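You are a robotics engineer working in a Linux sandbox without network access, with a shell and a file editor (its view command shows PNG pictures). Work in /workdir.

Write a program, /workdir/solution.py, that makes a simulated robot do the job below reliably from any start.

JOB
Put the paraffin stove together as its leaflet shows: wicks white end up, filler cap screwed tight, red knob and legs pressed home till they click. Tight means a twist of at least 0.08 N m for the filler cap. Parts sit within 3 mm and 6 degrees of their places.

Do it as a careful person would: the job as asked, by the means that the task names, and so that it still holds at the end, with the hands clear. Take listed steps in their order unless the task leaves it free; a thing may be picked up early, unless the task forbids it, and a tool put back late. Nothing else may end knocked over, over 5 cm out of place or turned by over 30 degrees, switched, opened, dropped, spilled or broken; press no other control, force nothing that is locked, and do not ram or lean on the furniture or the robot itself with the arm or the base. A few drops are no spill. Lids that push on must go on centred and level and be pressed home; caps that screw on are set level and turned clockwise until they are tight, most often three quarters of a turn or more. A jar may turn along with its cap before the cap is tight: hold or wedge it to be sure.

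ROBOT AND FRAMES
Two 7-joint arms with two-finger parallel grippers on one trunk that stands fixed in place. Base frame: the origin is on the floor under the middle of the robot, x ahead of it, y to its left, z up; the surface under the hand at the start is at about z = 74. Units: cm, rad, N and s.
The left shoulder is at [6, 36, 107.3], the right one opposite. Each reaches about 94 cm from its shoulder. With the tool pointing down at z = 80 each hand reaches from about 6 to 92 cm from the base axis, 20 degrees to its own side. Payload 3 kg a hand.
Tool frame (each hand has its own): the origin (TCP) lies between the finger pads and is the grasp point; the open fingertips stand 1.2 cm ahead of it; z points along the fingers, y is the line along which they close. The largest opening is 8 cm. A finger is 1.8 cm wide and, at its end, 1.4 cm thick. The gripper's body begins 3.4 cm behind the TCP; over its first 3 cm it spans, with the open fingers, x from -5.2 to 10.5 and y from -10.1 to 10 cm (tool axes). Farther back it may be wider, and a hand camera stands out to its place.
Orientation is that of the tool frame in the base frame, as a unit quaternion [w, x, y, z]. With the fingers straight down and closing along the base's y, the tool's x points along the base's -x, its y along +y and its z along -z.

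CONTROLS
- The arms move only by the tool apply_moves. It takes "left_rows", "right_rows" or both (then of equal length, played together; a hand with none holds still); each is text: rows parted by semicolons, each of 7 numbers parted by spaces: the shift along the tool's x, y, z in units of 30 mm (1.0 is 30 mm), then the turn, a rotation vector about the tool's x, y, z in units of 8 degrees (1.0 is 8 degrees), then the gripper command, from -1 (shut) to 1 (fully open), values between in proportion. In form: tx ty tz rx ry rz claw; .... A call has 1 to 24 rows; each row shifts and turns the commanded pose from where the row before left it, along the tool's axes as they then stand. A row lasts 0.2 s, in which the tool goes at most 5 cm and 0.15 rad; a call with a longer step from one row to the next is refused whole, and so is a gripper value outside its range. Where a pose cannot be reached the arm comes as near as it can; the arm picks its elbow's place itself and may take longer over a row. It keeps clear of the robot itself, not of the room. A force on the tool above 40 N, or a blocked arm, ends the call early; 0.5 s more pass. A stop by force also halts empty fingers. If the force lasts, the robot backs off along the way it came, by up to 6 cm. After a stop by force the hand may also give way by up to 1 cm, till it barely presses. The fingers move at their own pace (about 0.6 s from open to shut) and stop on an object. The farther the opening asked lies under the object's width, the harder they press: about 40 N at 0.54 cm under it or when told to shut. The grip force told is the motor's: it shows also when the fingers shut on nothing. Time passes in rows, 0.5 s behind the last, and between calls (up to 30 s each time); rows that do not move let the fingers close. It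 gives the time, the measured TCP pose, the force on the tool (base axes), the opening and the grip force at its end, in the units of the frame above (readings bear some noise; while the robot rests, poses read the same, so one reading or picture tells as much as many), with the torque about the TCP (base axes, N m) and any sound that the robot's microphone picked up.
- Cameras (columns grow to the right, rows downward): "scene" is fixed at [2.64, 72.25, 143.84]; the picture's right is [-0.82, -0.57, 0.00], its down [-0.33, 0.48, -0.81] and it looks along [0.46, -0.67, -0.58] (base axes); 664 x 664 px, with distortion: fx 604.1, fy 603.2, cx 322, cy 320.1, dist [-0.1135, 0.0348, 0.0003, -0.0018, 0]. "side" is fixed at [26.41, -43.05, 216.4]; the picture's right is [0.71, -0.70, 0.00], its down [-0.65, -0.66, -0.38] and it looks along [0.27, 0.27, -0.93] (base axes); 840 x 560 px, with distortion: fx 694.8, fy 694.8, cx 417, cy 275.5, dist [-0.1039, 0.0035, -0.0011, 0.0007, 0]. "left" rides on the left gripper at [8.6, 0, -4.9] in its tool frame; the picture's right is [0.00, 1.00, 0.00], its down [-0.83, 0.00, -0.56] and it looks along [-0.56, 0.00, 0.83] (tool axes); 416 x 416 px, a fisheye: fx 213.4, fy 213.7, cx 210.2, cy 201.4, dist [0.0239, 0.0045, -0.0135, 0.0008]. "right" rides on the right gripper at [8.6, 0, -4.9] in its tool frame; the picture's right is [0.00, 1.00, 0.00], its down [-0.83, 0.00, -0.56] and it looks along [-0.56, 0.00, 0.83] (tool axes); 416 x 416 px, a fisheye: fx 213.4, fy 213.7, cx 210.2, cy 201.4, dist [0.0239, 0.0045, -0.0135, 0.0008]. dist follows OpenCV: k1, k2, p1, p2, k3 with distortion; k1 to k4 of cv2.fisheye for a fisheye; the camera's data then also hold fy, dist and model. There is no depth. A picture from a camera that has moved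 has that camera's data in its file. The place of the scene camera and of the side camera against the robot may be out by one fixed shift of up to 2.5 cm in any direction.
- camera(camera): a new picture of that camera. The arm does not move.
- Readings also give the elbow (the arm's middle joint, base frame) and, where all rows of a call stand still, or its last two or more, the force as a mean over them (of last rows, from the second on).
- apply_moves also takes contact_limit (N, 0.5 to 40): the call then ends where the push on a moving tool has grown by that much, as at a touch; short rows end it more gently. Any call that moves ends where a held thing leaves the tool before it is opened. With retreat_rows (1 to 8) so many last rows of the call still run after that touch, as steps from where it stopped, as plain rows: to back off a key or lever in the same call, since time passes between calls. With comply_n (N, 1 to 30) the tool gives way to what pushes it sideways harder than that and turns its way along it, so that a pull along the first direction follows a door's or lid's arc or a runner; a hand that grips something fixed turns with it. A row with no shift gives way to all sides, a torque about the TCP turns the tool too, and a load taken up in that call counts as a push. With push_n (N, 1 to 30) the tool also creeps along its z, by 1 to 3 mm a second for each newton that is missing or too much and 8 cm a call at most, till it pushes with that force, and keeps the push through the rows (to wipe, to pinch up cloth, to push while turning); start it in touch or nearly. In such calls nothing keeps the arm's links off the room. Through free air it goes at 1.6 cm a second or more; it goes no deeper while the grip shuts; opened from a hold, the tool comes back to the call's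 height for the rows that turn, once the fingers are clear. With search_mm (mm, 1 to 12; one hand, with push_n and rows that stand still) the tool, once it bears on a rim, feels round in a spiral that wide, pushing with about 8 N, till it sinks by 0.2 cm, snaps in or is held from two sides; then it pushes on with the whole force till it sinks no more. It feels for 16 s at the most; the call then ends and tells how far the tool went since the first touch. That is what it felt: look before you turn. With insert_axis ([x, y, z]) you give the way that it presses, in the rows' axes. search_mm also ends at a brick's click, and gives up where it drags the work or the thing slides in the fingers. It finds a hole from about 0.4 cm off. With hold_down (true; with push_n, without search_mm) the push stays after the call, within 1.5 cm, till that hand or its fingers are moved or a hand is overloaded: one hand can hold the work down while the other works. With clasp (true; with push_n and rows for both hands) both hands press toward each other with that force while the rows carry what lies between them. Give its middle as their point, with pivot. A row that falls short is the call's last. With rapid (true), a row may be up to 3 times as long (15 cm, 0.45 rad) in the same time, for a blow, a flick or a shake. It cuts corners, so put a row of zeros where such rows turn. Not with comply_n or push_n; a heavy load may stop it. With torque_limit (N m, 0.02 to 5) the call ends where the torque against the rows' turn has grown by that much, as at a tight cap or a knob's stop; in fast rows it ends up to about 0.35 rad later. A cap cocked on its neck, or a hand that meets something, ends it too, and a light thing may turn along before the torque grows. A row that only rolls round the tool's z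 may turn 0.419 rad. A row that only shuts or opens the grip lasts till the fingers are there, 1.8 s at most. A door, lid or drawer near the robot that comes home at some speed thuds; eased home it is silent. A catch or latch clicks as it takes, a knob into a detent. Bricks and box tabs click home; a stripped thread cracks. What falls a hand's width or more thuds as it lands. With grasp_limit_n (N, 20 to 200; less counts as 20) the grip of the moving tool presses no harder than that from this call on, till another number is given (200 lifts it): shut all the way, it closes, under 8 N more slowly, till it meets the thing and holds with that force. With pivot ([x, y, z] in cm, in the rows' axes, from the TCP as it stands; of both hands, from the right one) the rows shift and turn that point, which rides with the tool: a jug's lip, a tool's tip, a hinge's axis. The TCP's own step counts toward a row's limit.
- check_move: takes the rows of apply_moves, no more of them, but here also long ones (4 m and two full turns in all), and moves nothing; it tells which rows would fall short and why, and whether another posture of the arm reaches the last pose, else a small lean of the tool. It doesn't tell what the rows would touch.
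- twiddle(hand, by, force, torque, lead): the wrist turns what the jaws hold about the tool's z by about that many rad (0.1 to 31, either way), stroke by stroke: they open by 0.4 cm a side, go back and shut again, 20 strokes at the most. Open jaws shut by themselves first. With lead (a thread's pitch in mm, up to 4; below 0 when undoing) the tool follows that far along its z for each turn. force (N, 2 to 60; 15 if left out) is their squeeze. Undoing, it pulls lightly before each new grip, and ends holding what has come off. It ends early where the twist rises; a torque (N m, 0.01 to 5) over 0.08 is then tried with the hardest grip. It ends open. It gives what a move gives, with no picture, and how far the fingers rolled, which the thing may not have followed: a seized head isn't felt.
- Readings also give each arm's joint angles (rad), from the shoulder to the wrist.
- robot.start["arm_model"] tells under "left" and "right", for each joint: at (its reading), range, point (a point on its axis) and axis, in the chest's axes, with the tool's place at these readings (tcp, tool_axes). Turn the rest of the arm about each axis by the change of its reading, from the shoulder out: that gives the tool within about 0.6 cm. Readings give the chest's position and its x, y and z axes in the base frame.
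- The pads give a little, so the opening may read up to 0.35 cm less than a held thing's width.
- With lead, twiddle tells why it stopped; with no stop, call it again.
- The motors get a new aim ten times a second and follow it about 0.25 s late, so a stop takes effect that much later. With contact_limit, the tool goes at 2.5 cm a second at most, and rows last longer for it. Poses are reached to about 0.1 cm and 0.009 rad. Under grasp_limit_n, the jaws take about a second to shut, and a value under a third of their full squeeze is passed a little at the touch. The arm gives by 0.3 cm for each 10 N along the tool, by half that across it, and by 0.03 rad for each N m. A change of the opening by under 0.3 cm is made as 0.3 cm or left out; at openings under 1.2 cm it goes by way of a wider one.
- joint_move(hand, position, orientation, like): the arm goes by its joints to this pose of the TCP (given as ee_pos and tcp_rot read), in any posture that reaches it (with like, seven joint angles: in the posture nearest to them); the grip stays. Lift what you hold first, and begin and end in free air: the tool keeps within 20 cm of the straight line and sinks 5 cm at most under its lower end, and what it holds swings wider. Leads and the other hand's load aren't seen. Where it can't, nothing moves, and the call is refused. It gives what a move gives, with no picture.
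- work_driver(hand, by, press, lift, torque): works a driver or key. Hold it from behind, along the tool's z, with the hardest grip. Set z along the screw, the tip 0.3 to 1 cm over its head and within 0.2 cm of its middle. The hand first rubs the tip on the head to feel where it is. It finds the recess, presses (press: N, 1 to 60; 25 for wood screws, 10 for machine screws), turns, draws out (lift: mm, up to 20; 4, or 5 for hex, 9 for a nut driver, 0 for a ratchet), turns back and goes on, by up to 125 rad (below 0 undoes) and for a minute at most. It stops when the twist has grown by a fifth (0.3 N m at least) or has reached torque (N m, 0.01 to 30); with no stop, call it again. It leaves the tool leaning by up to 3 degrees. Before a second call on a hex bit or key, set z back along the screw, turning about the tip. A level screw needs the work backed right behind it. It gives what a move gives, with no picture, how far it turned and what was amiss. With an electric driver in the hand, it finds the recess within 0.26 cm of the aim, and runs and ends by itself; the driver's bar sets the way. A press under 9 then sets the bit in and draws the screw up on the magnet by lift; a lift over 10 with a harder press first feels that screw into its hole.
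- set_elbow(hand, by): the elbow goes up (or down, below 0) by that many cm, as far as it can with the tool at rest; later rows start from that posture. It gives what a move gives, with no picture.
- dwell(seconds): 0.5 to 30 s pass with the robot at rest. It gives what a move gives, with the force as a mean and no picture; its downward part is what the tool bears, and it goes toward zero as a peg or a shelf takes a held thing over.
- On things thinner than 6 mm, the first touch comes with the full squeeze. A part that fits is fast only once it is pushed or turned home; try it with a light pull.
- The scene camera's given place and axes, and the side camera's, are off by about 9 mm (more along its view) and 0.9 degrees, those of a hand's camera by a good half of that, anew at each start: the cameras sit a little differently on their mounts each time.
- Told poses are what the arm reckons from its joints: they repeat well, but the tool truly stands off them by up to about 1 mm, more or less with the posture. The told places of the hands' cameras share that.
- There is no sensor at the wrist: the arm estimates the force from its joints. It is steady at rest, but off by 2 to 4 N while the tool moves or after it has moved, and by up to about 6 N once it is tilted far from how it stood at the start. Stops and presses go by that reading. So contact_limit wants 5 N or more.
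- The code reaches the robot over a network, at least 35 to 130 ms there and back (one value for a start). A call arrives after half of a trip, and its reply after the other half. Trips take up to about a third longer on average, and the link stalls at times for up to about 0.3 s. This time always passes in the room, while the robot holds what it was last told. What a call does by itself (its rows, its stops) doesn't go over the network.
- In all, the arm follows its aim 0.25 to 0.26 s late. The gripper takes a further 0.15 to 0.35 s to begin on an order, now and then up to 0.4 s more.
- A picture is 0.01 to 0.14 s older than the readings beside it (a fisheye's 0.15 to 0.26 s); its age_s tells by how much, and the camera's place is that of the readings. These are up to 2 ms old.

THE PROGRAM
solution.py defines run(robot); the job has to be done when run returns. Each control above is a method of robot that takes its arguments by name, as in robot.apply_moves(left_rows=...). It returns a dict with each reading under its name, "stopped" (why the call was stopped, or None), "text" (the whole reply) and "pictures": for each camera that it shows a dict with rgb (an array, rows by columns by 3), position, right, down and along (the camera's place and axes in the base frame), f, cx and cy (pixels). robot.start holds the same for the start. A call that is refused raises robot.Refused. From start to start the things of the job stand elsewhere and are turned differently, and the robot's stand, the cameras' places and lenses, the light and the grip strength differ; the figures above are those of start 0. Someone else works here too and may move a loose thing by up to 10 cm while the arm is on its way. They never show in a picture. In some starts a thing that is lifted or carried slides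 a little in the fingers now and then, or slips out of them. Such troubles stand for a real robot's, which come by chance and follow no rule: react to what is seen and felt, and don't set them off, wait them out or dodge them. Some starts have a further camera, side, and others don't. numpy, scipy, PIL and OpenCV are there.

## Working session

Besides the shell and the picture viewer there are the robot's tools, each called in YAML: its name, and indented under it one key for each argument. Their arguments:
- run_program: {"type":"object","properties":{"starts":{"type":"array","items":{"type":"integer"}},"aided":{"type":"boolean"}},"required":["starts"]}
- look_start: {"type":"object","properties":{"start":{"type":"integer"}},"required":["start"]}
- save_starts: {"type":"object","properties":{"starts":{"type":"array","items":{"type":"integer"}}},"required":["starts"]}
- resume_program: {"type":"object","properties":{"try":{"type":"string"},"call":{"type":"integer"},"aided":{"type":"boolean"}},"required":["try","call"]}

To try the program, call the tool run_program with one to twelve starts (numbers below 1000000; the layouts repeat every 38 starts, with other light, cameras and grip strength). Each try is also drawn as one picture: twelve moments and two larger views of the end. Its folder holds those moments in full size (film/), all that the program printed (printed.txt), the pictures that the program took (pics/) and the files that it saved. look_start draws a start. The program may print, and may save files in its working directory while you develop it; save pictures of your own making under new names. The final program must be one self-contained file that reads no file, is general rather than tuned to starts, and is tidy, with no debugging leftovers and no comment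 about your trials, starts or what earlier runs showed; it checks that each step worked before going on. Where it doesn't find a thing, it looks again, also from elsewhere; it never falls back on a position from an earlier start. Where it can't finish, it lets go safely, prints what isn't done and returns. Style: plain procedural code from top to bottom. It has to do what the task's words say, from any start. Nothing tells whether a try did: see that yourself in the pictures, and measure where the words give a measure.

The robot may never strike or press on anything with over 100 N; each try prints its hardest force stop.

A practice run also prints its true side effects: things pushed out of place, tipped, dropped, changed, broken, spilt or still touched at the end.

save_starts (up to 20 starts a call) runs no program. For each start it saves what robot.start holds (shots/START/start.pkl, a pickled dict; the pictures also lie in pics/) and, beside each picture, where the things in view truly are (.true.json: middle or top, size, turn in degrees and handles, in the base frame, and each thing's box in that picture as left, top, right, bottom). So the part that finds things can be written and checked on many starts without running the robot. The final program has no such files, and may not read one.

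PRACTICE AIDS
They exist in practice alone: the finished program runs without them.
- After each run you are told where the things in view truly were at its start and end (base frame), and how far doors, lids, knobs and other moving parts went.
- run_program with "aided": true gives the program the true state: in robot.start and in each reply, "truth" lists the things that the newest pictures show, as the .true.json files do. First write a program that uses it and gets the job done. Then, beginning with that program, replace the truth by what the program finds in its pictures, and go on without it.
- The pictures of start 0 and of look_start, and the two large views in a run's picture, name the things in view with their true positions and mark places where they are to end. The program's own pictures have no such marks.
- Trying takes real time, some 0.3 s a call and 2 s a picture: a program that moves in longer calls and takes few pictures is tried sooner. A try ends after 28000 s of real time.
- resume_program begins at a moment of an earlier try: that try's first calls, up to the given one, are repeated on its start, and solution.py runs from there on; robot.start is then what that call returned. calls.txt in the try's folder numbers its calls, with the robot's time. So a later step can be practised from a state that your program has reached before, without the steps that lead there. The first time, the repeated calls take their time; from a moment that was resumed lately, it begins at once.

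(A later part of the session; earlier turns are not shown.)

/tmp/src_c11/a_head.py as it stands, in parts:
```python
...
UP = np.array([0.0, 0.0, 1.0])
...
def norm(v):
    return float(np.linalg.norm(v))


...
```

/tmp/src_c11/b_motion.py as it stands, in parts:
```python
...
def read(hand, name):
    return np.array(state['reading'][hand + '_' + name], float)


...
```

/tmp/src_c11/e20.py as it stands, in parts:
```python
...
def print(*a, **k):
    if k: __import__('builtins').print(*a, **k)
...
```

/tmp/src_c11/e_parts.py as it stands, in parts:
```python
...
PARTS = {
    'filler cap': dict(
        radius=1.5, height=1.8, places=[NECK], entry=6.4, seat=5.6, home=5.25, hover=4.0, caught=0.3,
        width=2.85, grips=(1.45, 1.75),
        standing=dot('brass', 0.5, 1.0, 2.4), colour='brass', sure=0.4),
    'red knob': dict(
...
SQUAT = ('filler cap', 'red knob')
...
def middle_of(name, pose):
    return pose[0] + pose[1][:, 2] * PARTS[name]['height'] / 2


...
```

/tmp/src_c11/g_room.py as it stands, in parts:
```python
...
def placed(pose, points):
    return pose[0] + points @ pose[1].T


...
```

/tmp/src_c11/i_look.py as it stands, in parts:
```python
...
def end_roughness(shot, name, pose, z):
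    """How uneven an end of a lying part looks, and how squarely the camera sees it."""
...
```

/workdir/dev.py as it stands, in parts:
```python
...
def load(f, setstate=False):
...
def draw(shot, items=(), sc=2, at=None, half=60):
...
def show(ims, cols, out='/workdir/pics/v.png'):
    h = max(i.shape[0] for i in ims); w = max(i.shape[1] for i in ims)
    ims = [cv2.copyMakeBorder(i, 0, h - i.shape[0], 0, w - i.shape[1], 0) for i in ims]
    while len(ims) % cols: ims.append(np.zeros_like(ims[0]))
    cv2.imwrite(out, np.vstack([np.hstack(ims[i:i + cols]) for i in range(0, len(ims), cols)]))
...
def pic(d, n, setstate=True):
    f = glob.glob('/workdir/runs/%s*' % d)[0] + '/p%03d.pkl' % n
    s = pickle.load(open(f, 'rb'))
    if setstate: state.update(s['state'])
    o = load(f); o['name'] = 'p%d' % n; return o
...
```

```bash
cd /workdir; ls; wc -l src/*.py; cat dev.py
```

```text
__pycache__
ba0.py
blk.py
blkv.py
build.sh
dev.py
dims.py
dr.py
ed.py
ev.py
final.py
geo0.pkl
geo0.py
hh.py
hs.py
jj.py
knobs.py
lg.sh
mode.txt
mont.py
ok.py
pics
pl.py
reg.py
rs.sh
runs
shots
sm.py
solution.py
src
st.py
start0
syn.py
t1.py
t2.py
t3.py
t4.py
tab.py
tab2.py
tab3.py
vis0.py
   131 src/a_head.py
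   145 src/b_motion.py
    39 src/base0.py
   273 src/c_camera.py
   103 src/d_tank.py
    94 src/dbg.py
    25 src/e1.py
     8 src/e10.py
    27 src/e11.py
     6 src/e12.py
     8 src/e13.py
    24 src/e14.py
     6 src/e15.py
    27 src/e16.py
    36 src/e17.py
    13 src/e18.py
     7 src/e19.py
    29 src/e2.py
    39 src/e20.py
    11 src/e21.py
    30 src/e3.py
    17 src/e4.py
    25 src/e5.py
    39 src/e6.py
    19 src/e7.py
    13 src/e8.py
    24 src/e9.py
   161 src/e_parts.py
   253 src/f_find.py
   181 src/g_room.py
   295 src/h_plan.py
   174 src/i_look.py
   536 src/j_work.py
  2818 total
import pickle, glob, json, sys, time
for _f in sorted(glob.glob('/workdir/src/[a-z]_*.py')): exec(compile(open(_f).read(), _f, 'exec'))
np.set_printoptions(precision=3, suppress=True, linewidth=160)
state.update(done=set(), mount={h: np.zeros(6) for h in SIDE}, balance={h: np.ones(3, np.float32) for h in SIDE})
def load(f, setstate=False):
    s = pickle.load(open(f, 'rb'))
    h = s['hand']; q = Rotation.from_matrix(s['tool'][1]).as_quat()
    state['reading'] = {h + '_tcp_rot': [q[3], *q[:3]], h + '_ee_pos': s['tool'][0], h + '_opening': s['gap']}
    pic = dict(rgb=s['raw'], position=s['eye'], right=s['axes'][:, 0], down=s['axes'][:, 1], along=s['axes'][:, 2], f=s['focus'][0], fy=s['focus'][1], cx=s['centre'][0], cy=s['centre'][1], dist=s['lens'])
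    if setstate:
        state['mount'] = dict(s['mount']); state['done'] = set(s['done'])
        if s['tank'] is not None: state['tank'] = s['tank']
    o = make_shot(h, pic); o['raw'] = s['raw']; o['truth'] = s.get('truth'); o['name'] = f.split('/')[-1][:-4]; o['extra'] = s.get('extra'); return o
def truth(s):
    T = {}
    for f in sorted(glob.glob(f'/workdir/shots/{s % 38}/pics/*.true.json')):
        for t in json.load(open(f))['things']: T[(t['name'], tuple(t['centre']))] = t
    return list(T.values())
def draw(shot, items=(), sc=2, at=None, half=60):
    im = cv2.resize(np.ascontiguousarray(shot['raw'][:, :, ::-1]), None, fx=sc, fy=sc, interpolation=cv2.INTER_CUBIC)
    for outline, (p, R) in items:
        for c in outline((camera(shot)[0] - p) @ R):
            for u in project(shot, p + c[2] @ R.T): cv2.circle(im, tuple((((u + 0.5) * sc - 0.5) * 16).astype(int)), 12, (255, 0, 255), -1, cv2.LINE_AA, 4)
    if at is not None:
        u = project(shot, at) * sc; im = cv2.getRectSubPix(im, (int(2 * half * sc), int(2 * half * sc)), (float(u[0]), float(u[1])))
    cv2.putText(im, shot['name'], (4, 14), 0, 0.45, (0, 255, 255), 1)
    return im
def show(ims, cols, out='/workdir/pics/v.png'):
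    h = max(i.shape[0] for i in ims); w = max(i.shape[1] for i in ims)
    ims = [cv2.copyMakeBorder(i, 0, h - i.shape[0], 0, w - i.shape[1], 0) for i in ims]
    while len(ims) % cols: ims.append(np.zeros_like(ims[0]))
    cv2.imwrite(out, np.vstack([np.hstack(ims[i:i + cols]) for i in range(0, len(ims), cols)]))
def dataset(s, run='008', fresh=False):
    """per-hand calibration; returns cal+survey shots"""
    import os
    d = f'/workdir/runs/{run}_start{s}'; cache = f'/tmp/cal_{run}_{s}.pkl'
    state['mount'] = {h: np.zeros(6) for h in SIDE}; state['done'] = set(); state['tanks'] = {}
    state['balance'] = {h: np.ones(3, np.float32) for h in SIDE}
    if os.path.exists(cache) and not fresh: state.update(pickle.load(open(cache, 'rb')))
    else:
        for h in SIDE:
            cal = [load(f'{d}/cal_{h}{k}.pkl') for k in range(5)]
            c, sc = tank_middle(cal[:1]); yaw = tank_yaw(cal[:1], c)
            state['tank'], q = fit(cal, tank_outline, (at_height(c, BOARD), turn(UP * yaw)), [2, 2, 0.02, 0.001, 0.001, 0.1], (16, 12, 8, 6, 4, 3, 2, 2, 2), mount=True)
            state['tanks'][h] = state['tank']; state['q_' + h] = (round(sc, 2), round(q, 2))
            state['balance'][h] = white_balance(cal, state['tank'][0])
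        pickle.dump({k: state[k] for k in ('mount', 'tanks', 'tank', 'balance')}, open(cache, 'wb'))
    return [load(f'{d}/cal_{h}0.pkl') for h in SIDE] + [load(f'{d}/sv_{h}{k}.pkl') for h in SIDE for k in range(3)]
STARTS = (0, 4, 5, 8, 13, 14, 16, 18, 20, 23, 28)
TN = {'filler cap': 'filler cap', 'wick': 'wick', 'leg': 'stove leg', 'inner sleeve': 'inner flame sleeve', 'outer sleeve': 'outer flame sleeve', 'heat shield': 'heat shield', 'pan support': 'pan support', 'red knob': 'xx'}
FN = {'filler cap': 'cap', 'wick': 'wicks', 'leg': 'legs', 'inner sleeve': 'inner', 'outer sleeve': 'outer', 'heat shield': 'shield', 'pan support': 'pan', 'red knob': 'knob'}
def trues(s, name): return [t for t in truth(s) if t['name'] == TN[name]]
def scene(s):
    import os
    shots = dataset(s); c = f'/tmp/board_{s}.pkl'
    if not os.path.exists(c):
        state['board'], q = find_board(shots); pickle.dump((state['board'], find_leaflet(shots)[1:]), open(c, 'wb'))
    state['board'], state['leaflet'] = pickle.load(open(c, 'rb'))
    return shots
def note(*a): print(*a)
def spy(*a): pass
def cp(d, n=0):
    import os
    d = glob.glob('/workdir/runs/%s*' % d)[0]
    state.update(pickle.load(open('%s/cp_%02d.pkl' % (d, n), 'rb'))); return d
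def pic(d, n, setstate=True):
    f = glob.glob('/workdir/runs/%s*' % d)[0] + '/p%03d.pkl' % n
    s = pickle.load(open(f, 'rb'))
    if setstate: state.update(s['state'])
    o = load(f); o['name'] = 'p%d' % n; return o
def fake_robot():
    global in_reach, use, is_aloft, tool
    is_aloft = lambda p: False
    tool = lambda h, t=tool: t(h) if h + "_ee_pos" in state.get("reading", {}) else (UP * 100, DOWN)
    use = lambda hand: None
    state.setdefault('tried', [])
    in_reach = lambda hand, poses: all(stretch(hand, p) < 71.6 for p in poses)
def tell_plan(item, source, plan):
    c, hand, grip, pk, pt = plan
    note('PLAN', item, hand, 'cost %.2f' % c, 'src', source[0].round(1), 'tilt %.2f' % tilt_of(source), 'grip', grip[0].round(1), 'lean %.2f' % angle(-UP, grip[1][:, 2]),
         'yaws %.2f %.2f' % (yaw_and_lean(hand, pk)[0], yaw_and_lean(hand, pt)[0]), 'stretch %.1f %.1f' % (stretch(hand, pk), stretch(hand, pt)))
```

```bash
cd /workdir; cat src/i_look.py
```

```text
# ---------------------------------------------------------------- looking round

def eye_pose(eye, yaw, lean):
    R = upright(yaw) @ turn([0.0, lean, 0.0])
    return eye - R @ LENS, R


def look_over(hand, middle, round_):
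    """Pictures of one side of the table; every round takes them from other places."""
    shift = 5.0 * flat(2.4 * round_) * (round_ > 0)
    views = [(-16, 16, 0.0), (-12, 42, 0.0), (2, 54, -1.1), (6, 28, 0.0), (-4, 16, 0.9)]
    return [view(hand, eye_pose(vec(middle[0] + x, middle[1] + y * SIDE[hand], 106.0) + shift, yaw * SIDE[hand], 0.3))
            for x, y, yaw in views]


def fit_tank(shots, mount=False):
    """Finds the tank anew, wherever it stands; tells whether it was seen."""
    middle, _ = tank_middle(shots)
    guess = at_height(middle, BOARD), spun(tank_yaw(shots, middle))
    screens = [(at_height(middle, foot[2]), *rest) for foot, *rest in screens_but(None)[1:]] if state['done'] else []
    pose, quality = fit(shots, tank_outline, guess, [2, 2, 0.02, 1e-3, 1e-3, 0.1], (16, 12, 8, 6, 4, 3, 2, 2, 2),
                        screens, mount=mount)
    note('tank', pose[0], round(bearing(pose[1][:, 0]), 3), round(quality, 2))
    if quality > 0.4:
        state['tank'] = pose
    return quality > 0.4


def calibrate(hand, middle):
    """Looks at the tank from five sides, to learn where it stands and how the camera sits on the hand."""
    side = SIDE[hand]
    views = [(0.0, 6, 13, 0.0), (-1.2 * side, 5, 9, 0.0), (0.0, 0, 9, 0.4), (side, 5, 9, 0.0), (0.0, 3, 7, 0.0)]
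    for round_ in range(4):
        state['mount'][hand] = np.zeros(6)
        shots = [view(hand, view_pose(at_height(middle, BOARD + 7.0), yaw + 0.15 * round_, ahead, above, (0.0, lean)))
                 for yaw, ahead, above, lean in views]
        if (fit_tank(shots, mount=True) and norm((state['tank'][0] - middle)[:2]) < 5.0
                and all(fit([shot], tank_outline, state['tank'], [1e-3] * 6, (2,))[1] > 0.45 for shot in shots)):
            state['balance'][hand] = white_balance(shots, state['tank'][0])
            return
        middle = tank_middle(shots + look_over(hand, middle, round_))[0]
    raise Trouble('the tank was not found')


def take_stock(shots, name, middle, reach, doubt=1.0):
    """Replaces what is known of the parts of one kind round a middle by what the pictures show."""
    others = [pose for pose in state['loose'][name] if (np.abs(middle_of(name, pose) - middle)[:2] > reach).any()]
    found = candidates(shots, name, middle, reach)
    note('stock', name, *['%s t%.2f q%.2f s%.2f;' % (pose[0].round(2).tolist(), tilt_of(pose), q, s) for pose, q, s in found[max(0, missing(name) - 1):missing(name) + 1]])
    seen = [pose for pose, quality, _ in found if quality > doubt * PARTS[name]['sure']
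            and all(norm(pose[0] - other[0]) > 2.0 for other in others)][:missing(name)]
    state['loose'][name] = (seen + others)[:missing(name)]
    for pose in seen if name in RACKED else ():
        holes = [hole for kind, hole in state['racks'] if kind == name]
        is_new = len(holes) < len(PARTS[name]['places']) and all(norm((pose[0] - hole)[:2]) > 2.0 for hole in holes)
        if is_new and tilt_of(pose) < 0.1 and past_edge(pose[0])[0] < -1.0:
            state['racks'].append((name, at_height(pose[0], BOARD)))
    return seen


def survey():
    """Looks over the whole table; a part that it does not show is still looked for where it was."""
    shots = look_over('right', state['tank'][0], state['surveys']) + look_over('left', state['tank'][0], state['surveys'])
    state['surveys'] += 1
    if not refit_tank(shots):
        fit_tank(shots)
    if 'board' not in state:
        state['board'] = find_board(shots)
        state['leaflet'] = find_leaflet(shots)
    for name in filter(missing, PARTS):
        before = state['loose'][name]
        seen = take_stock(shots, name, state['board'][0], np.add(BOARD_HALF, 17.0), 0.9 if name in RACKED else 0.55)
        unseen = [pose for pose in before if all(norm(pose[0] - other[0]) > 2.0 for other in seen)]
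        state['loose'][name] = (seen + unseen)[:missing(name)]


def round_tank(hand, middle, distance, round_):
    """Pictures of the tank from three sides."""
    yaws = easy_yaw(hand, middle) + 0.2 * round_ + vec(-1.9, 0.0, 1.9)
    return [view(hand, eye_pose(at_height(middle, 101.0) - distance * flat(yaw), yaw, 0.0)) for yaw in yaws]


def fallen_on_stove(shots, name):
    """The pose and quality of the likeliest part of one kind that lies on the stove or leans against it."""
    part, middle, solids = PARTS[name], state['tank'][0], room(*state['loose'][name])
    points = grid(middle, [12.0 + part['height']] * 2)
    cloud = cloud_of(shots, name, points, on_table(points), BOARD + 11.0 + part['height'], solids)
    groups = rods_in(cloud, part['radius'], part['rod']) if name in RACKED else lumps_in(cloud, part['radius'], part['height'])
    found = [(None, 0.0)]
    for guesses in groups:
        pose, quality = surest(fit_part(shots, name, guess, FREE, (12, 8, 6, 4, 3, 2, 2)) for guess in guesses)
        hull = placed(pose, hull_of(name))
        note('NOTE on stove', name, len(cloud), middle_of(name, pose), round(math.degrees(tilt_of(pose))), round(quality, 2), round(distances(hull, solids).min(), 2), round(distances(middle_of(name, pose)[None], solids)[0], 2))
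        if (distances(middle_of(name, pose)[None], solids)[0] > 0.4 * part['radius'] and distances(hull, solids).min() < 1.0
                and np.linalg.norm((hull - middle)[:, :2], axis=1).min() < 12.5):
            found.append((pose, quality))
    return surest(found)


def search_stove(name):
    """Looks all round the stove for a part that has fallen on it."""
    middle = state['tank'][0]
    shots = [shot for round_ in (-3, 0, 3) for shot in round_tank(nearer_hand(middle), middle, 15.0, round_)]
    refit_tank(shots)
    pose, quality = fallen_on_stove(shots, name)
    if quality > PARTS[name]['sure']:
        others = [other for other in state['loose'][name] if norm(middle_of(name, other) - middle_of(name, pose)) > 3.0]
        state['loose'][name] = ([pose] + others)[:missing(name)]


def end_roughness(shot, name, pose, z):
    """How uneven an end of a lying part looks, and how squarely the camera sees it."""
    radius = PARTS[name]['radius']
    disc = placed(pose, np.vstack([circle(UP * z, share * radius, 16)[0] for share in (0.1, 0.3, 0.5, 0.7)]))
    pixels = project(shot, disc)
    square = unit(camera(shot)[0] - disc.mean(0)) @ pose[1][:, 2] * (1 if z else -1)
    light = np.log(sample(shot['rgb'], pixels).sum(1) + 20.0)
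    return float(light.std()), max(0.0, square - 0.2) * (sample(shot['clear'], pixels).min() > 0.9)


def closed_end_up(hand, name, pose):
    """A lying part's pose with z towards its closed end, which is plain where the open one is not."""
    middle, axis, height = middle_of(name, pose), pose[1][:, 2], PARTS[name]['height']
    vote = 0.0
    for sign in (-1, 1):
        yaw = easy_yaw(hand, middle) + np.clip(wrap(bearing(-sign * axis) - easy_yaw(hand, middle)), -2.4, 2.4)
        shot = view(hand, view_pose(middle + sign * axis * height / 2, yaw, 0.0, 4.0))
        for z in (0.0, height):
            roughness, weight = end_roughness(shot, name, pose, z)
            note('end', sign, z, round(roughness, 3), round(weight, 2))
            vote += weight * math.log(roughness / 0.08 + 0.1) * (-1 if z else 1)
    return pose if vote > 0 else flipped(name, pose)


def look_closely(name, pose):
    """Looks at a part from three sides; returns its pose if it is there."""
    middle = middle_of(name, pose)
    hand = nearer_hand(middle)
    top = at_height(middle, placed(pose, hull_of(name))[:, 2].max())
    shots = [view(hand, view_pose(top, easy_yaw(hand, middle) + yaw, 1.0, 6.0 + 0.6 * PARTS[name]['radius']))
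             for yaw in (-1.7, 0.0, 1.7)]
    seen = take_stock(shots, name, middle, (12.0, 12.0))
    near = [k for k, other in enumerate(seen) if norm((middle_of(name, other) - middle)[:2]) < 2.5]
    if not near:
        return None
    pose = seen[near[0]]
    pose = flipped(name, pose) if tilt_of(pose) > 2.4 and name in SQUAT else pose
    if tilt_of(pose) > 1.0 and name not in RACKED:
        p, R = closed_end_up(hand, name, pose)
        fits = [fit_part(shots, name, (p + slide * R[:, 2], R), LEVEL) for slide in (0.0, -0.6, 0.6)]
        pose = surest(fits)[0]
    elif name in SQUAT and min(end_roughness(shot, name, pose, PARTS[name]['height'])[0] for shot in shots) > 0.12:
        note('NOTE upside down', [end_roughness(shot, name, pose, PARTS[name]['height'])[0] for shot in shots])
        pose = flipped(name, pose)
    state['loose'][name][near[0]] = pose
    return pose


def locate(name, attempt):
    """The pose of the part to take next: one that leans or is on the stove comes first, one that lies elsewhere last."""
    for _ in range(6):
        known = sorted(state['loose'][name], key=lambda pose: (
            not is_on_stove(pose), 2 * (tilt_of(pose) > 1.0) - has_fallen(name, pose), round(norm(pose[0] - state['tank'][0]))))
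        if not known:
            survey()
            continue
        pose = known[attempt // 3 % len(known)]
        if name not in RACKED or attempt or has_fallen(name, pose):
            pose = look_closely(name, pose)
        if pose:
            return pose
    raise Trouble('no %s was found' % name)
```

```bash
cd /workdir; cat > /tmp/v1.py <<'E'
exec(open('/workdir/dev.py').read())
ims=[]
for n in (113,114,151,152):
    s=pic('059_start2026',n)
    ims.append(draw(s,sc=1.5))
show(ims,2)
E
python3 /tmp/v1.py; grep -n "end \|inner" runs/059_start2026/log.txt | head -60; sed -n 1,161p src/e_parts.py
```

```text
12:  93 p20 stock inner sleeve [48.09, -39.36, 76.82] t1.57 q0.45 s0.56; [74.77, 10.03, 74.0] t0.00 q0.21 s0.35;
27: 177 p27   spy end [([40.2, 28.2, 76.1], 0)] thought  [([51.3, 5.2, 79.1], -88.0)]
30: 182 p28   spy end [([40.2, 28.2, 76.1], 0)] thought  [([51.3, 5.2, 79.1], -88.0)]
33: 188 p29   spy end [([40.2, 28.2, 76.1], 0)] thought  [([51.3, 5.2, 79.1], -88.0)]
41: 232 p39 stock inner sleeve [48.25, -39.33, 76.82] t1.57 q0.58 s0.47; [75.9, -34.86, 74.0] t0.00 q0.17 s0.59;
60: 380 p56   spy end [([45.1, -2.9, 81.7], 0)] thought  [([51.3, 5.1, 79.1], -88.0)]
67: 532 p61   spy end [([45.1, -2.9, 81.3], 0)] thought  [([51.3, 5.1, 79.1], -88.0)]
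85: 626 p69   spy end [] thought  [([51.3, 5.1, 79.1], -88.0)]
96: 666 p74   spy end [([52.7, 8.8, 83.9], 0)] thought  [([51.3, 5.1, 79.1], -88.0)]
110: 719 p79   spy end [([49.7, 8.7, 83.9], 0)] thought  [([51.3, 5.1, 79.1], -88.0)]
121: 760 p84   spy end [([54.9, 6.8, 83.9], 0)] thought  [([51.3, 5.1, 79.1], -88.0)]
132: 803 p89   spy end [([47.7, 6.5, 83.9], 0)] thought  [([51.3, 5.1, 79.1], -88.0)]
143: 846 p94   spy end [([55.0, 3.7, 83.9], 0)] thought  [([51.3, 5.1, 79.1], -88.0)]
154: 887 p99   spy end [([47.8, 3.5, 83.9], 0)] thought  [([51.3, 5.1, 79.1], -88.0)]
165: 929 p104   spy end [([53.0, 1.5, 83.9], 0)] thought  [([51.3, 5.1, 79.1], -88.0)]
176: 972 p109   spy end [([50.0, 1.4, 83.9], 0)] thought  [([51.3, 5.1, 79.1], -88.0)]
180: 998 p112 stock inner sleeve [48.13, -39.33, 76.82] t1.57 q0.56 s0.76; [40.72, -32.16, 75.36] t0.51 q0.05 s0.49;
181:1010 p113 end -1 0.0 0.186 0.36
182:1010 p113 end -1 8.6 0.369 0.0
183:1020 p114 end 1 0.0 0.188 0.0
184:1020 p114 end 1 8.6 0.186 0.39
185:1020 p114 PLAN ('inner sleeve', 0) right cost 3.12 src [ 48.59 -47.45  76.82] tilt 1.57 grip [-0.57  0.    7.76] lean 0.80 yaws 1.56 1.95 stretch 34.4 49.0
186:1030 p115 pick inner sleeve [ 48.51 -47.37  76.82] shift [-0.08  0.08  0.  ] 0.61
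212:1183 p123 TROUBLE (('inner sleeve', 0),) the inner sleeve does not go into its place 
218:1222 p126   spy end [([48.4, -43.3, 76.8], 90)] thought  [([51.4, 5.1, 79.1], -88.0)]
221:1226 p127   spy end [([48.4, -43.3, 76.8], 90)] thought  [([51.4, 5.1, 79.1], -88.0)]
224:1230 p128   spy end [([48.4, -43.3, 76.8], 90)] thought  [([51.4, 5.1, 79.1], -88.0)]
231:1280 p138 stock inner sleeve [48.36, -39.1, 76.82] t1.57 q0.45 s0.61; [70.1, 9.86, 75.36] t0.51 q0.21 s0.41;
237:1337 p147 NOTE on stove inner sleeve 22917 [34.95 -7.26 88.37] 92 0.19 5.4 8.46
238:1337 p147 NOTE on stove inner sleeve 22917 [32.91  2.36 86.25] 61 0.12 4.0 6.6
239:1337 p147 NOTE on stove inner sleeve 22917 [31.89 -5.6  79.48] 94 0.15 2.43 5.48
242:1372 p150 stock inner sleeve [48.26, -39.13, 76.83] t1.57 q0.58 s0.74; [53.43, -51.48, 74.0] t0.00 q0.06 s0.24;
243:1383 p151 end -1 0.0 0.187 0.36
244:1383 p151 end -1 8.6 0.273 0.0
245:1393 p152 end 1 0.0 0.124 0.0
246:1393 p152 end 1 8.6 0.185 0.43
247:1393 p152 PLAN ('inner sleeve', 0) right cost 4.07 src [ 48.71 -47.27  76.83] tilt 1.57 grip [0.77 0.   7.41] lean 1.30 yaws -1.54 2.30 stretch 31.9 57.3
248:1408 p153 pick inner sleeve [ 48.72 -47.23  76.83] shift [ 0.01  0.04 -0.  ] 0.49
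250:1424 p153 unwind [-0.16 -0.35  0.06  2.11  0.02  1.38  1.42] [ 50.87 -40.16 120.  ] inner sleeve None
251:1429 p153 unwind [ 0.83 -0.35  0.02  2.11  0.01  1.38 -1.46] [ 35.7   -2.23 120.01] inner sleeve None
274:1555 p161 TROUBLE (('inner sleeve', 0),) the inner sleeve does not go into its place 
280:1600 p164   spy end [([48.6, -44.0, 76.8], 90)] thought  [([51.4, 5.1, 79.1], -88.0)]
283:1603 p165   spy end [([48.6, -44.0, 76.8], 90)] thought  [([51.4, 5.1, 79.1], -88.0)]
286:1607 p166   spy end [([48.6, -44.0, 76.8], 90)] thought  [([51.4, 5.1, 79.1], -88.0)]
293:1657 p176 stock inner sleeve [48.45, -39.81, 76.82] t1.57 q0.55 s0.44; [76.15, -34.35, 74.0] t0.00 q0.21 s0.55;
299:1713 p185 NOTE on stove inner sleeve 26950 [ 34.19 -10.58  85.16] 35 0.17 4.87 8.76
300:1713 p185 NOTE on stove inner sleeve 26950 [33.81 -0.03 88.21] 8 0.15 3.8 7.81
301:1713 p185 NOTE on stove inner sleeve 26950 [33.47  7.4  86.79] 101 0.12 3.33 6.4
304:1748 p188 stock inner sleeve [48.42, -39.81, 76.82] t1.57 q0.55 s0.75; [41.47, -32.66, 75.36] t0.51 q0.03 s0.22;
305:1759 p189 end -1 0.0 0.18 0.36
306:1759 p189 end -1 8.6 0.275 0.0
307:1769 p190 end 1 0.0 0.116 0.0
308:1769 p190 end 1 8.6 0.188 0.42
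309:1769 p190 PLAN ('inner sleeve', 0) right cost 4.82 src [ 48.88 -47.93  76.82] tilt 1.57 grip [-0.41  0.    7.49] lean 0.95 yaws 1.57 2.83 stretch 33.5 64.0
310:1779 p191 pick inner sleeve [ 48.79 -47.86  76.82] shift [-0.09  0.08  0.  ] 0.56
336:1934 p199 TROUBLE (('inner sleeve', 0),) the inner sleeve does not go into its place 
# ---------------------------------------------------------------- the parts
# A part's own frame has its origin in the middle of its lower end and z along its axis.

def pan_outline(eye):
    curves = [cylinder(eye, 10.64, 0.0, 1.7, 90)]
    for z in (0.0, 1.7):
        points, tangents, normals = rim = circle(UP * z, 10.22, 90)
        curves.append(only((points, tangents, -normals), facing(eye, rim) == (z > 0)))
    for k in range(3):
        boss = 9.2 * flat(k * THIRD)
        points, tangents, normals = cylinder(eye - boss, 1.1, 0.0, 1.17, 20, sides=2)
        curves.append(only((points + boss, tangents, normals), np.linalg.norm((points + boss)[:, :2], axis=1) < 9.3))
        curves.append(circle(boss + UP * 1.17, 0.42, 8))
        along = flat((k + 0.5) * THIRD)
        for normal in (np.cross(UP, along), np.cross(along, UP)):
            z = 0.86 if eye @ normal > 0.19 else 2.7
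            curves.append(stroke(3.8 * along + 0.19 * normal + UP * z, 8.5 * along + 0.19 * normal + UP * z, normal, 10))
    return [('light', -1, *joined(curves))]


def leg_outline(eye, bare):
    shaft = cylinder(eye, 0.58, 0.15 if bare else 2.5, 11.0, 24, (bare, False), 16)
    step = only(cylinder(eye, 0.5, 11.0, 11.12, 24, (False, True), 1), slice(0, 12))
    step = only(step, np.abs(step[0] @ unit(np.cross(UP, eye))) > 0.42)
    tip = cylinder(eye, 0.18, 12.5, 12.6, 12, (False, True), 1)
    return joined([shaft, step, cylinder(eye, 0.35, 11.5, 12.2, 0, sides=2), tip])


def wick_outline(eye, bare):
    collar = circle(UP * 3.7, 0.45, 24)
    collar = only((*collar[:2], np.tile(UP, (24, 1))), facing(eye, collar))
    if bare:
        sides = 'any', 1, *joined([cylinder(eye, 0.4, 0.1, 1.0, 24, (True, False), 1), cylinder(eye, 0.49, 0.8, 3.5, 0)])
    else:
        sides = 'brass', 1, *cylinder(eye, 0.49, 1.6, 3.5, 12, (False, False), 6)
    return [sides, ('brass', 1, *collar), ('brass', -1, *cylinder(eye, 0.38, 3.9, 4.7, 16, (False, True), 2))]


def outline_of(name, bare=False, on_wood=False):
    """A part's outline; bare adds the lower end, which a rack or a guide would hide."""
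    def outline(eye):
        if name == 'filler cap':
            shape = cylinder(eye, 1.44, 0.08, 1.72, 36, sides=3)
            return [('brass', 1, *shape), ('any', 1, *shape)]
        if name == 'red knob':
            return [('red', 1, *cylinder(eye, 1.3, 0.0, 1.85, 36, sides=3))]
        if name == 'wick':
            return wick_outline(eye, bare)
        if name == 'leg':
            return [('light' if on_wood and not bare else 'any', -1, *leg_outline(eye, bare))]
        if name == 'inner sleeve':
            shape = cylinder(eye, 2.8, 0.0, 8.14, 40, (True, False), 12)
            lid = circle(UP * 8.14, 2.8, 40)
            return [('any', 1, *shape), ('brass', -1, *only(lid, (eye[2] > 10.0) | facing(eye, lid)))]
        if name == 'outer sleeve':
            return [('blue', 'line', *circle(UP * 8.19, 5.145, 70)),
                    ('any', 1, *cylinder(eye, 5.22, 0.0, 8.0, 50, (True, False)))]
        if name == 'heat shield':
            return [('blue', 'line', *circle(UP * 9.5, 7.32, 80)),
                    ('green', 1, *cylinder(eye, 7.35, 0.0, 9.0, 60, (True, False)))]
        return pan_outline(eye)
    return outline


def dot(name, z, inner, around):
    return [(name, z, 1.0, (0.0, inner)), (name, z, -1.0, (around, around + 0.7))]


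def hoop(name, z, radius, width):
    return [(name, z, 1.0, (radius - width, radius + width)), (name, z, -0.5, (radius + 1.2, radius + 2.0)),
            (name, z, -0.5, (radius - 2.0, radius - 1.2))]


def bar(name, z, length, width):
    return [(name, z, 1.0, (-length, length, -width, width)), (name, z, -0.5, (-length, length, width + 1.0, width + 1.7)),
            (name, z, -0.5, (-length, length, -width - 1.7, -width - 1.0)),
            (name, z, -0.25, (length + 1.0, length + 1.7, -width, width)),
            (name, z, -0.25, (-length - 1.7, -length - 1.0, -width, width))]


# The parts in the order of the leaflet.
#   radius, height, wall, rod: its size; rack: the half widths and the height of the rack that it comes in
#   places: where it belongs on the tank
#   entry, seat, home: how high its lower end is above the tank's foot when it meets its guide, sits and is screwed down
#   hover: how far above its seat it is lined up; caught: how far above its seat it is safe in its guide
#   width: the opening when it is held; beside: where it is held, if not on its axis
#   grips, level_grips: the heights to hold it at when it stands and when it lies
#   standing, lying, colour: the marks by which it is found; sure: the share of its edges that have to be seen
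PARTS = {
    'filler cap': dict(
        radius=1.5, height=1.8, places=[NECK], entry=6.4, seat=5.6, home=5.25, hover=4.0, caught=0.3,
        width=2.85, grips=(1.45, 1.75),
        standing=dot('brass', 0.5, 1.0, 2.4), colour='brass', sure=0.4),
    'red knob': dict(
        radius=1.35, height=1.85, places=[SPINDLE], entry=6.8, seat=5.5, hover=4.5, caught=1.15,
        width=2.7, grips=(1.45, 1.75),
        standing=dot('red', 0.5, 1.0, 2.4), colour='red', sure=0.4),
    'wick': dict(
        radius=0.5, height=4.7, rod=3.7, rack=(2.2, 2.2, 1.2), places=TUBES, entry=7.8, seat=6.35, hover=7.0, caught=1.25,
        width=0.86, grips=(3.2, 3.6, 4.1), level_grips=(2.6, 3.2),
        standing=dot('pale', 4.4, 0.31, 0.9) + dot('brass', 2.5, 0.31, 1.5), colour='brass', sure=0.4),
    'inner sleeve': dict(
        radius=2.85, height=8.6, places=[MIDDLE], entry=7.8, seat=6.4, hover=7.0, caught=0.4,
        width=5.63, grips=(7.2, 6.2),
        standing=dot('pale', 8.2, 2.4, 3.6), lying=bar('pale', 2.2, 3.9, 2.2), colour='pale', sure=0.4),
    'outer sleeve': dict(
        radius=5.25, height=8.2, wall=0.25, places=[MIDDLE], entry=7.2, seat=6.35, hover=11.0, caught=0.8,
        width=0.3, beside=[(0, 5.12), (0, -5.12)], grips=(7.2,),
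        standing=hoop('rim', 7.9, 5.15, 0.3), sure=0.3),
    'heat shield': dict(
        radius=7.42, height=9.5, wall=0.25, places=[MIDDLE], entry=7.2, seat=6.35, hover=11.0, caught=0.8,
        width=0.3, beside=[(0, 7.28), (0, -7.28)], grips=(8.5,),
        standing=hoop('pale', 9.2, 7.3, 0.3) + [('green', 4.5, 0.5, (7.0, 7.6))], sure=0.3),
    'leg': dict(
        radius=0.6, height=12.6, rod=12.0, rack=(2.05, 2.75, 2.0), places=SOCKETS, entry=7.2, seat=5.2, hover=5.0, caught=1.5,
        width=1.14, grips=(9.7, 10.3, 11.0), level_grips=(6.3, 7.5, 9.0),
        standing=[mark for z in (3.5, 7.0, 10.5) for mark in dot('dark', z, 0.31, 1.5)], colour='dark', sure=0.4),
    'pan support': dict(
        radius=10.65, height=2.75, wall=0.45, places=[MIDDLE], entry=17.8, seat=16.35, hover=4.5, caught=0.5,
        width=0.38, beside=[(4.3, 0), (-4.3, 0), (5.8, 0), (-5.8, 0)], grips=(2.0,),
        standing=hoop('dark', 0.8, 10.45, 0.3), sure=0.35),
}
SQUAT = ('filler cap', 'red knob')
RACKED = ('wick', 'leg')
CLICKING = ('red knob', 'leg')


def seat_of(item):
    name, k = item
    return at_height(on_tank(PARTS[name]['places'][k]), state['tank'][0][2] + PARTS[name]['seat'])


def home_of(item):
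    """A part's pose on the stove; the bosses of the pan support lie over the sockets."""
    return seat_of(item), state['tank'][1] @ spun(math.radians(SOCKETS[0][1]))


def middle_of(name, pose):
    return pose[0] + pose[1][:, 2] * PARTS[name]['height'] / 2


def tilt_of(pose):
    return angle(UP, pose[1][:, 2])


def flipped(name, pose):
    return pose[0] + pose[1][:, 2] * PARTS[name]['height'], pointing(-pose[1][:, 2])


def has_fallen(name, pose):
    return name in RACKED and tilt_of(pose) > 0.1


def is_on_stove(pose):
    return norm((pose[0] - state['tank'][0])[:2]) < 11.0 and pose[0][2] > BOARD + 3.0


def outline_at(name, pose):
    return outline_of(name, has_fallen(name, pose), not is_on_stove(pose))
```

View /workdir/pics/v.png

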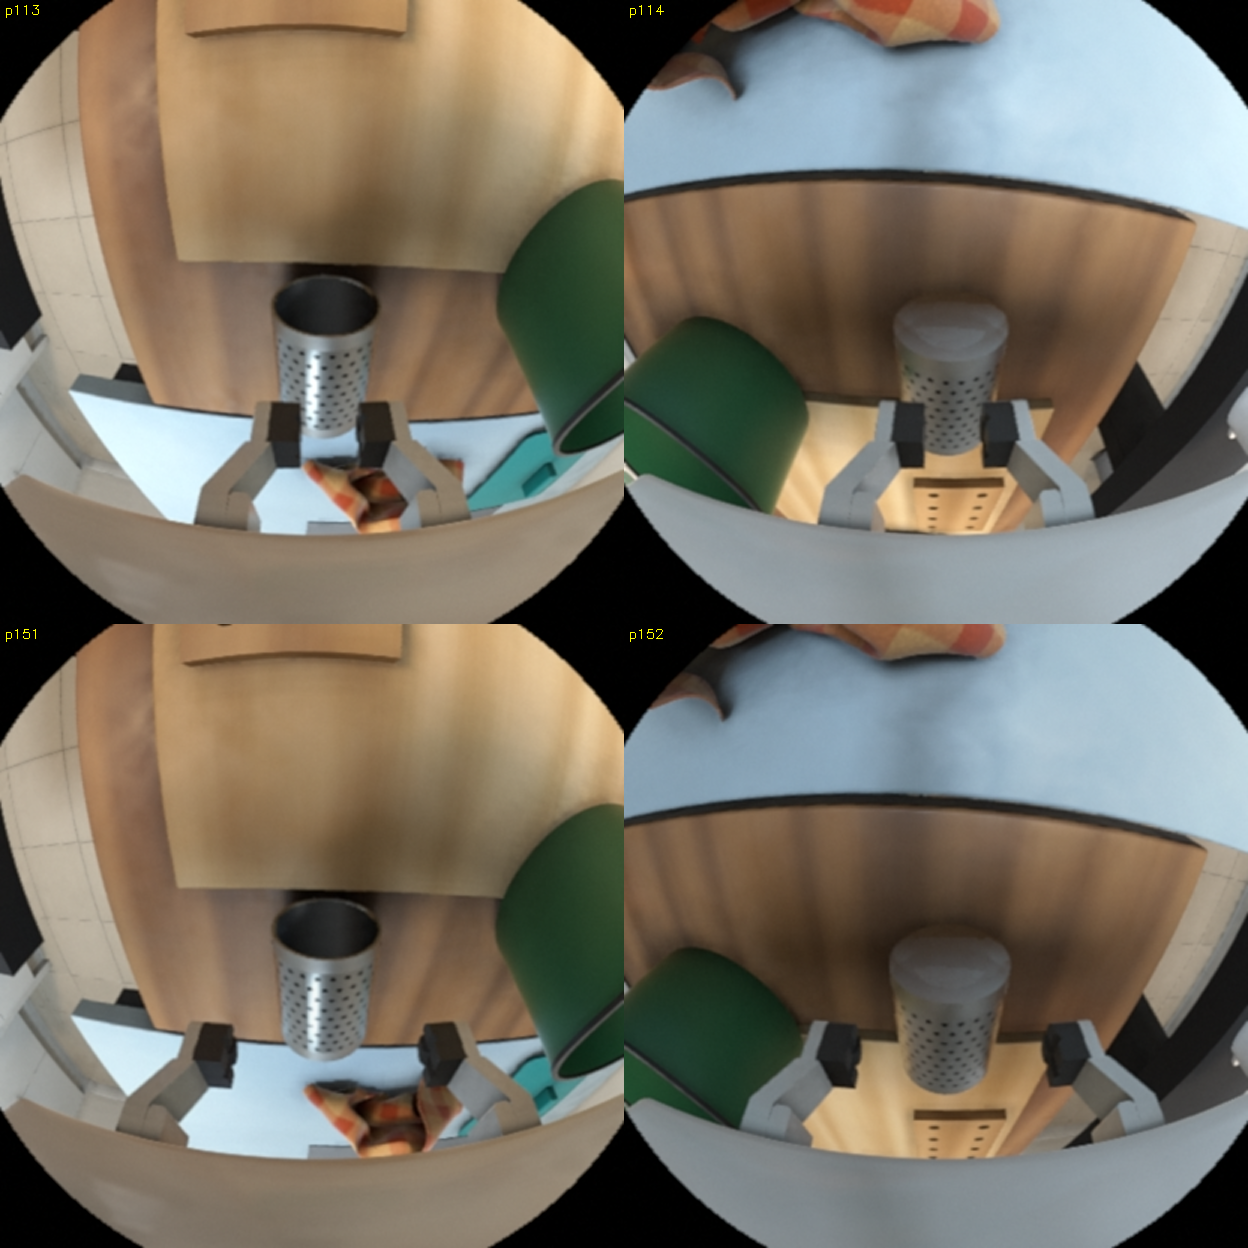

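```bash
cd /workdir; grep -l " end -\?1 " runs/*/log.txt | while read f; do d=$(dirname $f); echo "$d $(grep -c ' end -\?1 ' $f) $(ls $d/p*.pkl 2>/dev/null | wc -l)"; done; cat src/dbg.py | sed -n 1,94p
```

```text
runs/020_start14 4 117
runs/020_start4 8 38
runs/021_start4 4 129
runs/022_start2 4 146
runs/022_start5 4 78
runs/022_start9 4 125
runs/024_start14 4 138
runs/024_start18 4 142
runs/024_start23 4 138
runs/024_start5 4 135
runs/026_start0 4 90
runs/026_start6 4 148
runs/027_start22 4 33
runs/028_start22 12 63
runs/028_start3 8 50
runs/029_start22 4 140
runs/030_start22 8 183
runs/032_start0 24 219
runs/032_start11 4 131
runs/033_start12 4 130
runs/033_start19 4 130
runs/035_start22 4 158
runs/037_start26 4 372
runs/044_start33 4 138
runs/044_start34 4 134
runs/045_start36 20 176
runs/046_start1 8 721
runs/046_start13 4 745
runs/047_start38 8 140
runs/047_start40 4 134
runs/047_start42 4 134
runs/047_start44 4 130
runs/047_start47 4 177
runs/047_start57 4 130
runs/048_start11 8 327
runs/048_start18 4 322
runs/048_start22 4 322
runs/048_start27 8 341
runs/048_start5 8 306
runs/057_start34 4 137
runs/059_start2026 12 199


import pickle, time
np.set_printoptions(precision=2, suppress=True, linewidth=200)
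DBG = dict(n=0, calls=0, log=open('log.txt', 'w'))
def note(*a):
    print('%4.0f' % state['reading'].get('time_s', 0), 'p%d' % DBG['n'], *a, file=DBG['log'], flush=True)
def look(hand):
    r = state['robot'].camera(camera=hand); s = make_shot(hand, r['pictures'][hand])
    DBG['n'] += 1
    d = {k: v for k, v in s.items() if k not in ('layers', 'clear', 'rgb')}
    d['raw'] = np.array(r['pictures'][hand]['rgb']).astype(np.uint8); d['truth'] = r.get('truth'); d['state'] = snapshot()
    pickle.dump(d, open('p%03d.pkl' % DBG['n'], 'wb'))
    return s
def snapshot():
    return pickle.loads(pickle.dumps({k: v for k, v in state.items() if k not in ('robot', 'reading')}))
def checkpoint():
    pickle.dump(snapshot(), open('cp_%02d.pkl' % len(state['done']), 'wb')); note('checkpoint', len(state['done']))
def brief():
    skip = ('time_s', 'left_', 'right_', 'chest', 'left joints', 'right joints', 'stopped in', 'truth')
    return ' | '.join(l for l in state['reading']['text'].split('\n') if not l.startswith(skip))[:300]
def tell_plan(item, source, plan):
    c, hand, grip, pk, pt = plan
    note('PLAN', item, hand, 'cost %.2f' % c, 'src', source[0], 'tilt %.2f' % tilt_of(source), 'grip', grip[0], 'lean %.2f' % angle(-UP, grip[1][:, 2]),
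         'yaws %.2f %.2f' % (yaw_and_lean(hand, pk)[0], yaw_and_lean(hand, pt)[0]), 'stretch %.1f %.1f' % (stretch(hand, pk), stretch(hand, pt)))
TN = {'filler cap': 'filler cap', 'wick': 'wick', 'leg': 'stove leg', 'inner sleeve': 'inner flame sleeve', 'outer sleeve': 'outer flame sleeve', 'heat shield': 'heat shield', 'pan support': 'pan support', 'red knob': 'knob'}
def spy(label, name, hand):
    if 'truth' not in state['robot'].start: return
    T = state['robot'].camera(camera=hand).get('truth') or []
    p = tool(hand)[0]
    c = sorted((t for t in T if TN[name] in t['name']), key=lambda t: norm(np.array(t['centre']) - p))[:1]
    note('  spy', label, [(t['centre'], t['tilt']) for t in c], 'thought', middle_of(name, compose(tool(hand), state['held'][1])) if state['held'] else '', [(t['centre'], t['yaw']) for t in T if 'tank' in t['name']])
ATTEMPTS = 3
def resume():
    import os
    if not os.path.exists('/workdir/resume.txt') or state['robot'].start['time_s'] < 1: return False
    d, n = open('/workdir/resume.txt').read().split()
    state.update(pickle.load(open('/workdir/runs/%s/cp_%02d.pkl' % (d, int(n)), 'rb'))); call('dwell', seconds=0.5); note('checkpoint', 0); return True
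_call = call
DBG['j'] = open('joints.txt', 'w')
def call(name, **arguments):
    r = _call(name, **arguments)
    for h in SIDE:
        if h + '_rows' in arguments or arguments.get('hand') == h:
            print('%.0f' % r['time_s'], h, name, *['%.3f' % v for v in [*r[h + '_joint angles'], *r[h + '_ee_pos'], *r[h + '_tcp_rot'], *r[h + '_elbow']]], 'short' if 'out of reach' in r['text'] else '', file=DBG['j'], flush=True)
    return r
def in_reach(hand, poses):
    rows = rows_through(hand, poses, 200.0, 1.1)
    try: t = state['robot'].check_move(**{hand + '_rows': as_text(hand, rows)})['text']
    except state['robot'].Refused as e: t = str(e)
    ok = 'every row is in reach' in t
    DBG['calls'] = 0 if ok else DBG['calls'] + 1
    if 0 < DBG['calls'] < 4: note('NOTE CM', hand, len(rows), [p[0].round(0).tolist() for p in poses], t.split('truth')[0][:300].replace('\n', ' | '))
    return ok

def note_if(c, *a):
    if c: note(*a)
def run(robot):
    begin(robot)
    to_do = [(name, k) for name in PARTS for k in range(len(PARTS[name]['places']))]
    try:
        if not resume():
            for hand in SIDE:
                insist(get_to_know, hand, attempts=3)
            insist(prepare, attempts=3)
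            checkpoint()
        to_do = sorted((item for item in to_do if item not in state['done']), key=turn_in_order)
        while to_do:
            insist(assemble, to_do[0], attempts=ATTEMPTS)
            if to_do[0][0] == 'filler cap':
                insist(tighten, to_do[0], attempts=3)
            to_do.pop(0)
            checkpoint()
    except Trouble as trouble:
        print('Stopped:', trouble)
    for hand in (state['hand'], OTHER[state['hand']]):
        try_to(park, hand)
    print('Not done: ' + ', '.join(name for name, _ in to_do) if to_do else 'The stove is put together.')
MISHAPS = (Trouble,)

def sight(shot, pixels):
    """The directions in which the pixels look."""
    q = (np.asarray(pixels, float) - shot['centre']) / shot['focus']
    radius = np.linalg.norm(q, axis=-1) + 1e-9
    theta = radius
    for _ in range(6):
        theta = radius / lens_gain(shot, np.minimum(theta, 1.45))
    rays = np.concatenate([q * (np.sin(theta) / radius)[..., None], np.cos(theta)[..., None]], -1)
    return rays @ camera(shot)[1].T


def on_level(shot, pixels, z):
    eye, rays = camera(shot)[0], sight(shot, pixels)
    return eye + rays * ((z - eye[2]) / np.minimum(rays[..., 2], -0.05))[..., None]
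```

```bash
cd /workdir; cat > /tmp/ends.py <<'E'
exec(open('/workdir/dev.py').read())
import re, os
out=[]
for f in sorted(glob.glob('/workdir/runs/*/log.txt')):
    d=os.path.dirname(f); name=None; seen=set()
    for l in open(f):
        m=re.match(r'\s*\d+ p(\d+) stock (\D+?) \[',l)
        if m: name=m.group(2)
        m=re.match(r'\s*\d+ p(\d+) end (-?1) (\S+) (\S+) (\S+)',l)
        if m and m.group(1) not in seen:
            seen.add(m.group(1)); out.append((os.path.basename(d),int(m.group(1)),name,int(m.group(2))))
res=[]
for d,n,name,sign in out:
    try:
        s=pickle.load(open('/workdir/runs/%s/p%03d.pkl'%(d,n),'rb'))
        poses=s['state']['loose'][name]
        p=min(poses,key=lambda q: norm(middle_of(name,q)-s['tool'][0]))
        res.append((d,n,name,sign,p))
    except Exception as e: print(d,n,name,'ERR',repr(e)[:80])
pickle.dump(res,open('/tmp/ends.pkl','wb'))
import collections
print(collections.Counter(r[2] for r in res))
E
python3 /tmp/ends.py
cat > /tmp/ends2.py <<'E'
exec(open('/workdir/dev.py').read())
res=pickle.load(open('/tmp/ends.pkl','rb'))
want=sys.argv[1]
ims=[]
for d,n,name,sign,p in res:
    if want not in name and not (want=='squat' and name in SQUAT): continue
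    s=pic(d,n); z=PARTS[name]['height']*(sign>0)
    s['name']='%s.%s p%d'%(d[1:3],d.split('start')[1],n)
    at=placed(p,(UP*z)[None])[0]
    half=55 if name not in SQUAT else 36
    im=draw(s,sc=80/half,at=at,half=half)
    r,w=end_roughness(s,name,p,z)
    cv2.putText(im,'%.2f %.2f'%(r,w),(4,154),0,0.45,(0,255,255),1)
    ims.append(im)
show(ims,10)
print(len(ims))
E
python3 /tmp/ends2.py inner
```

```text
Counter({'inner sleeve': 62, 'red knob': 32, 'filler cap': 30})
62
```

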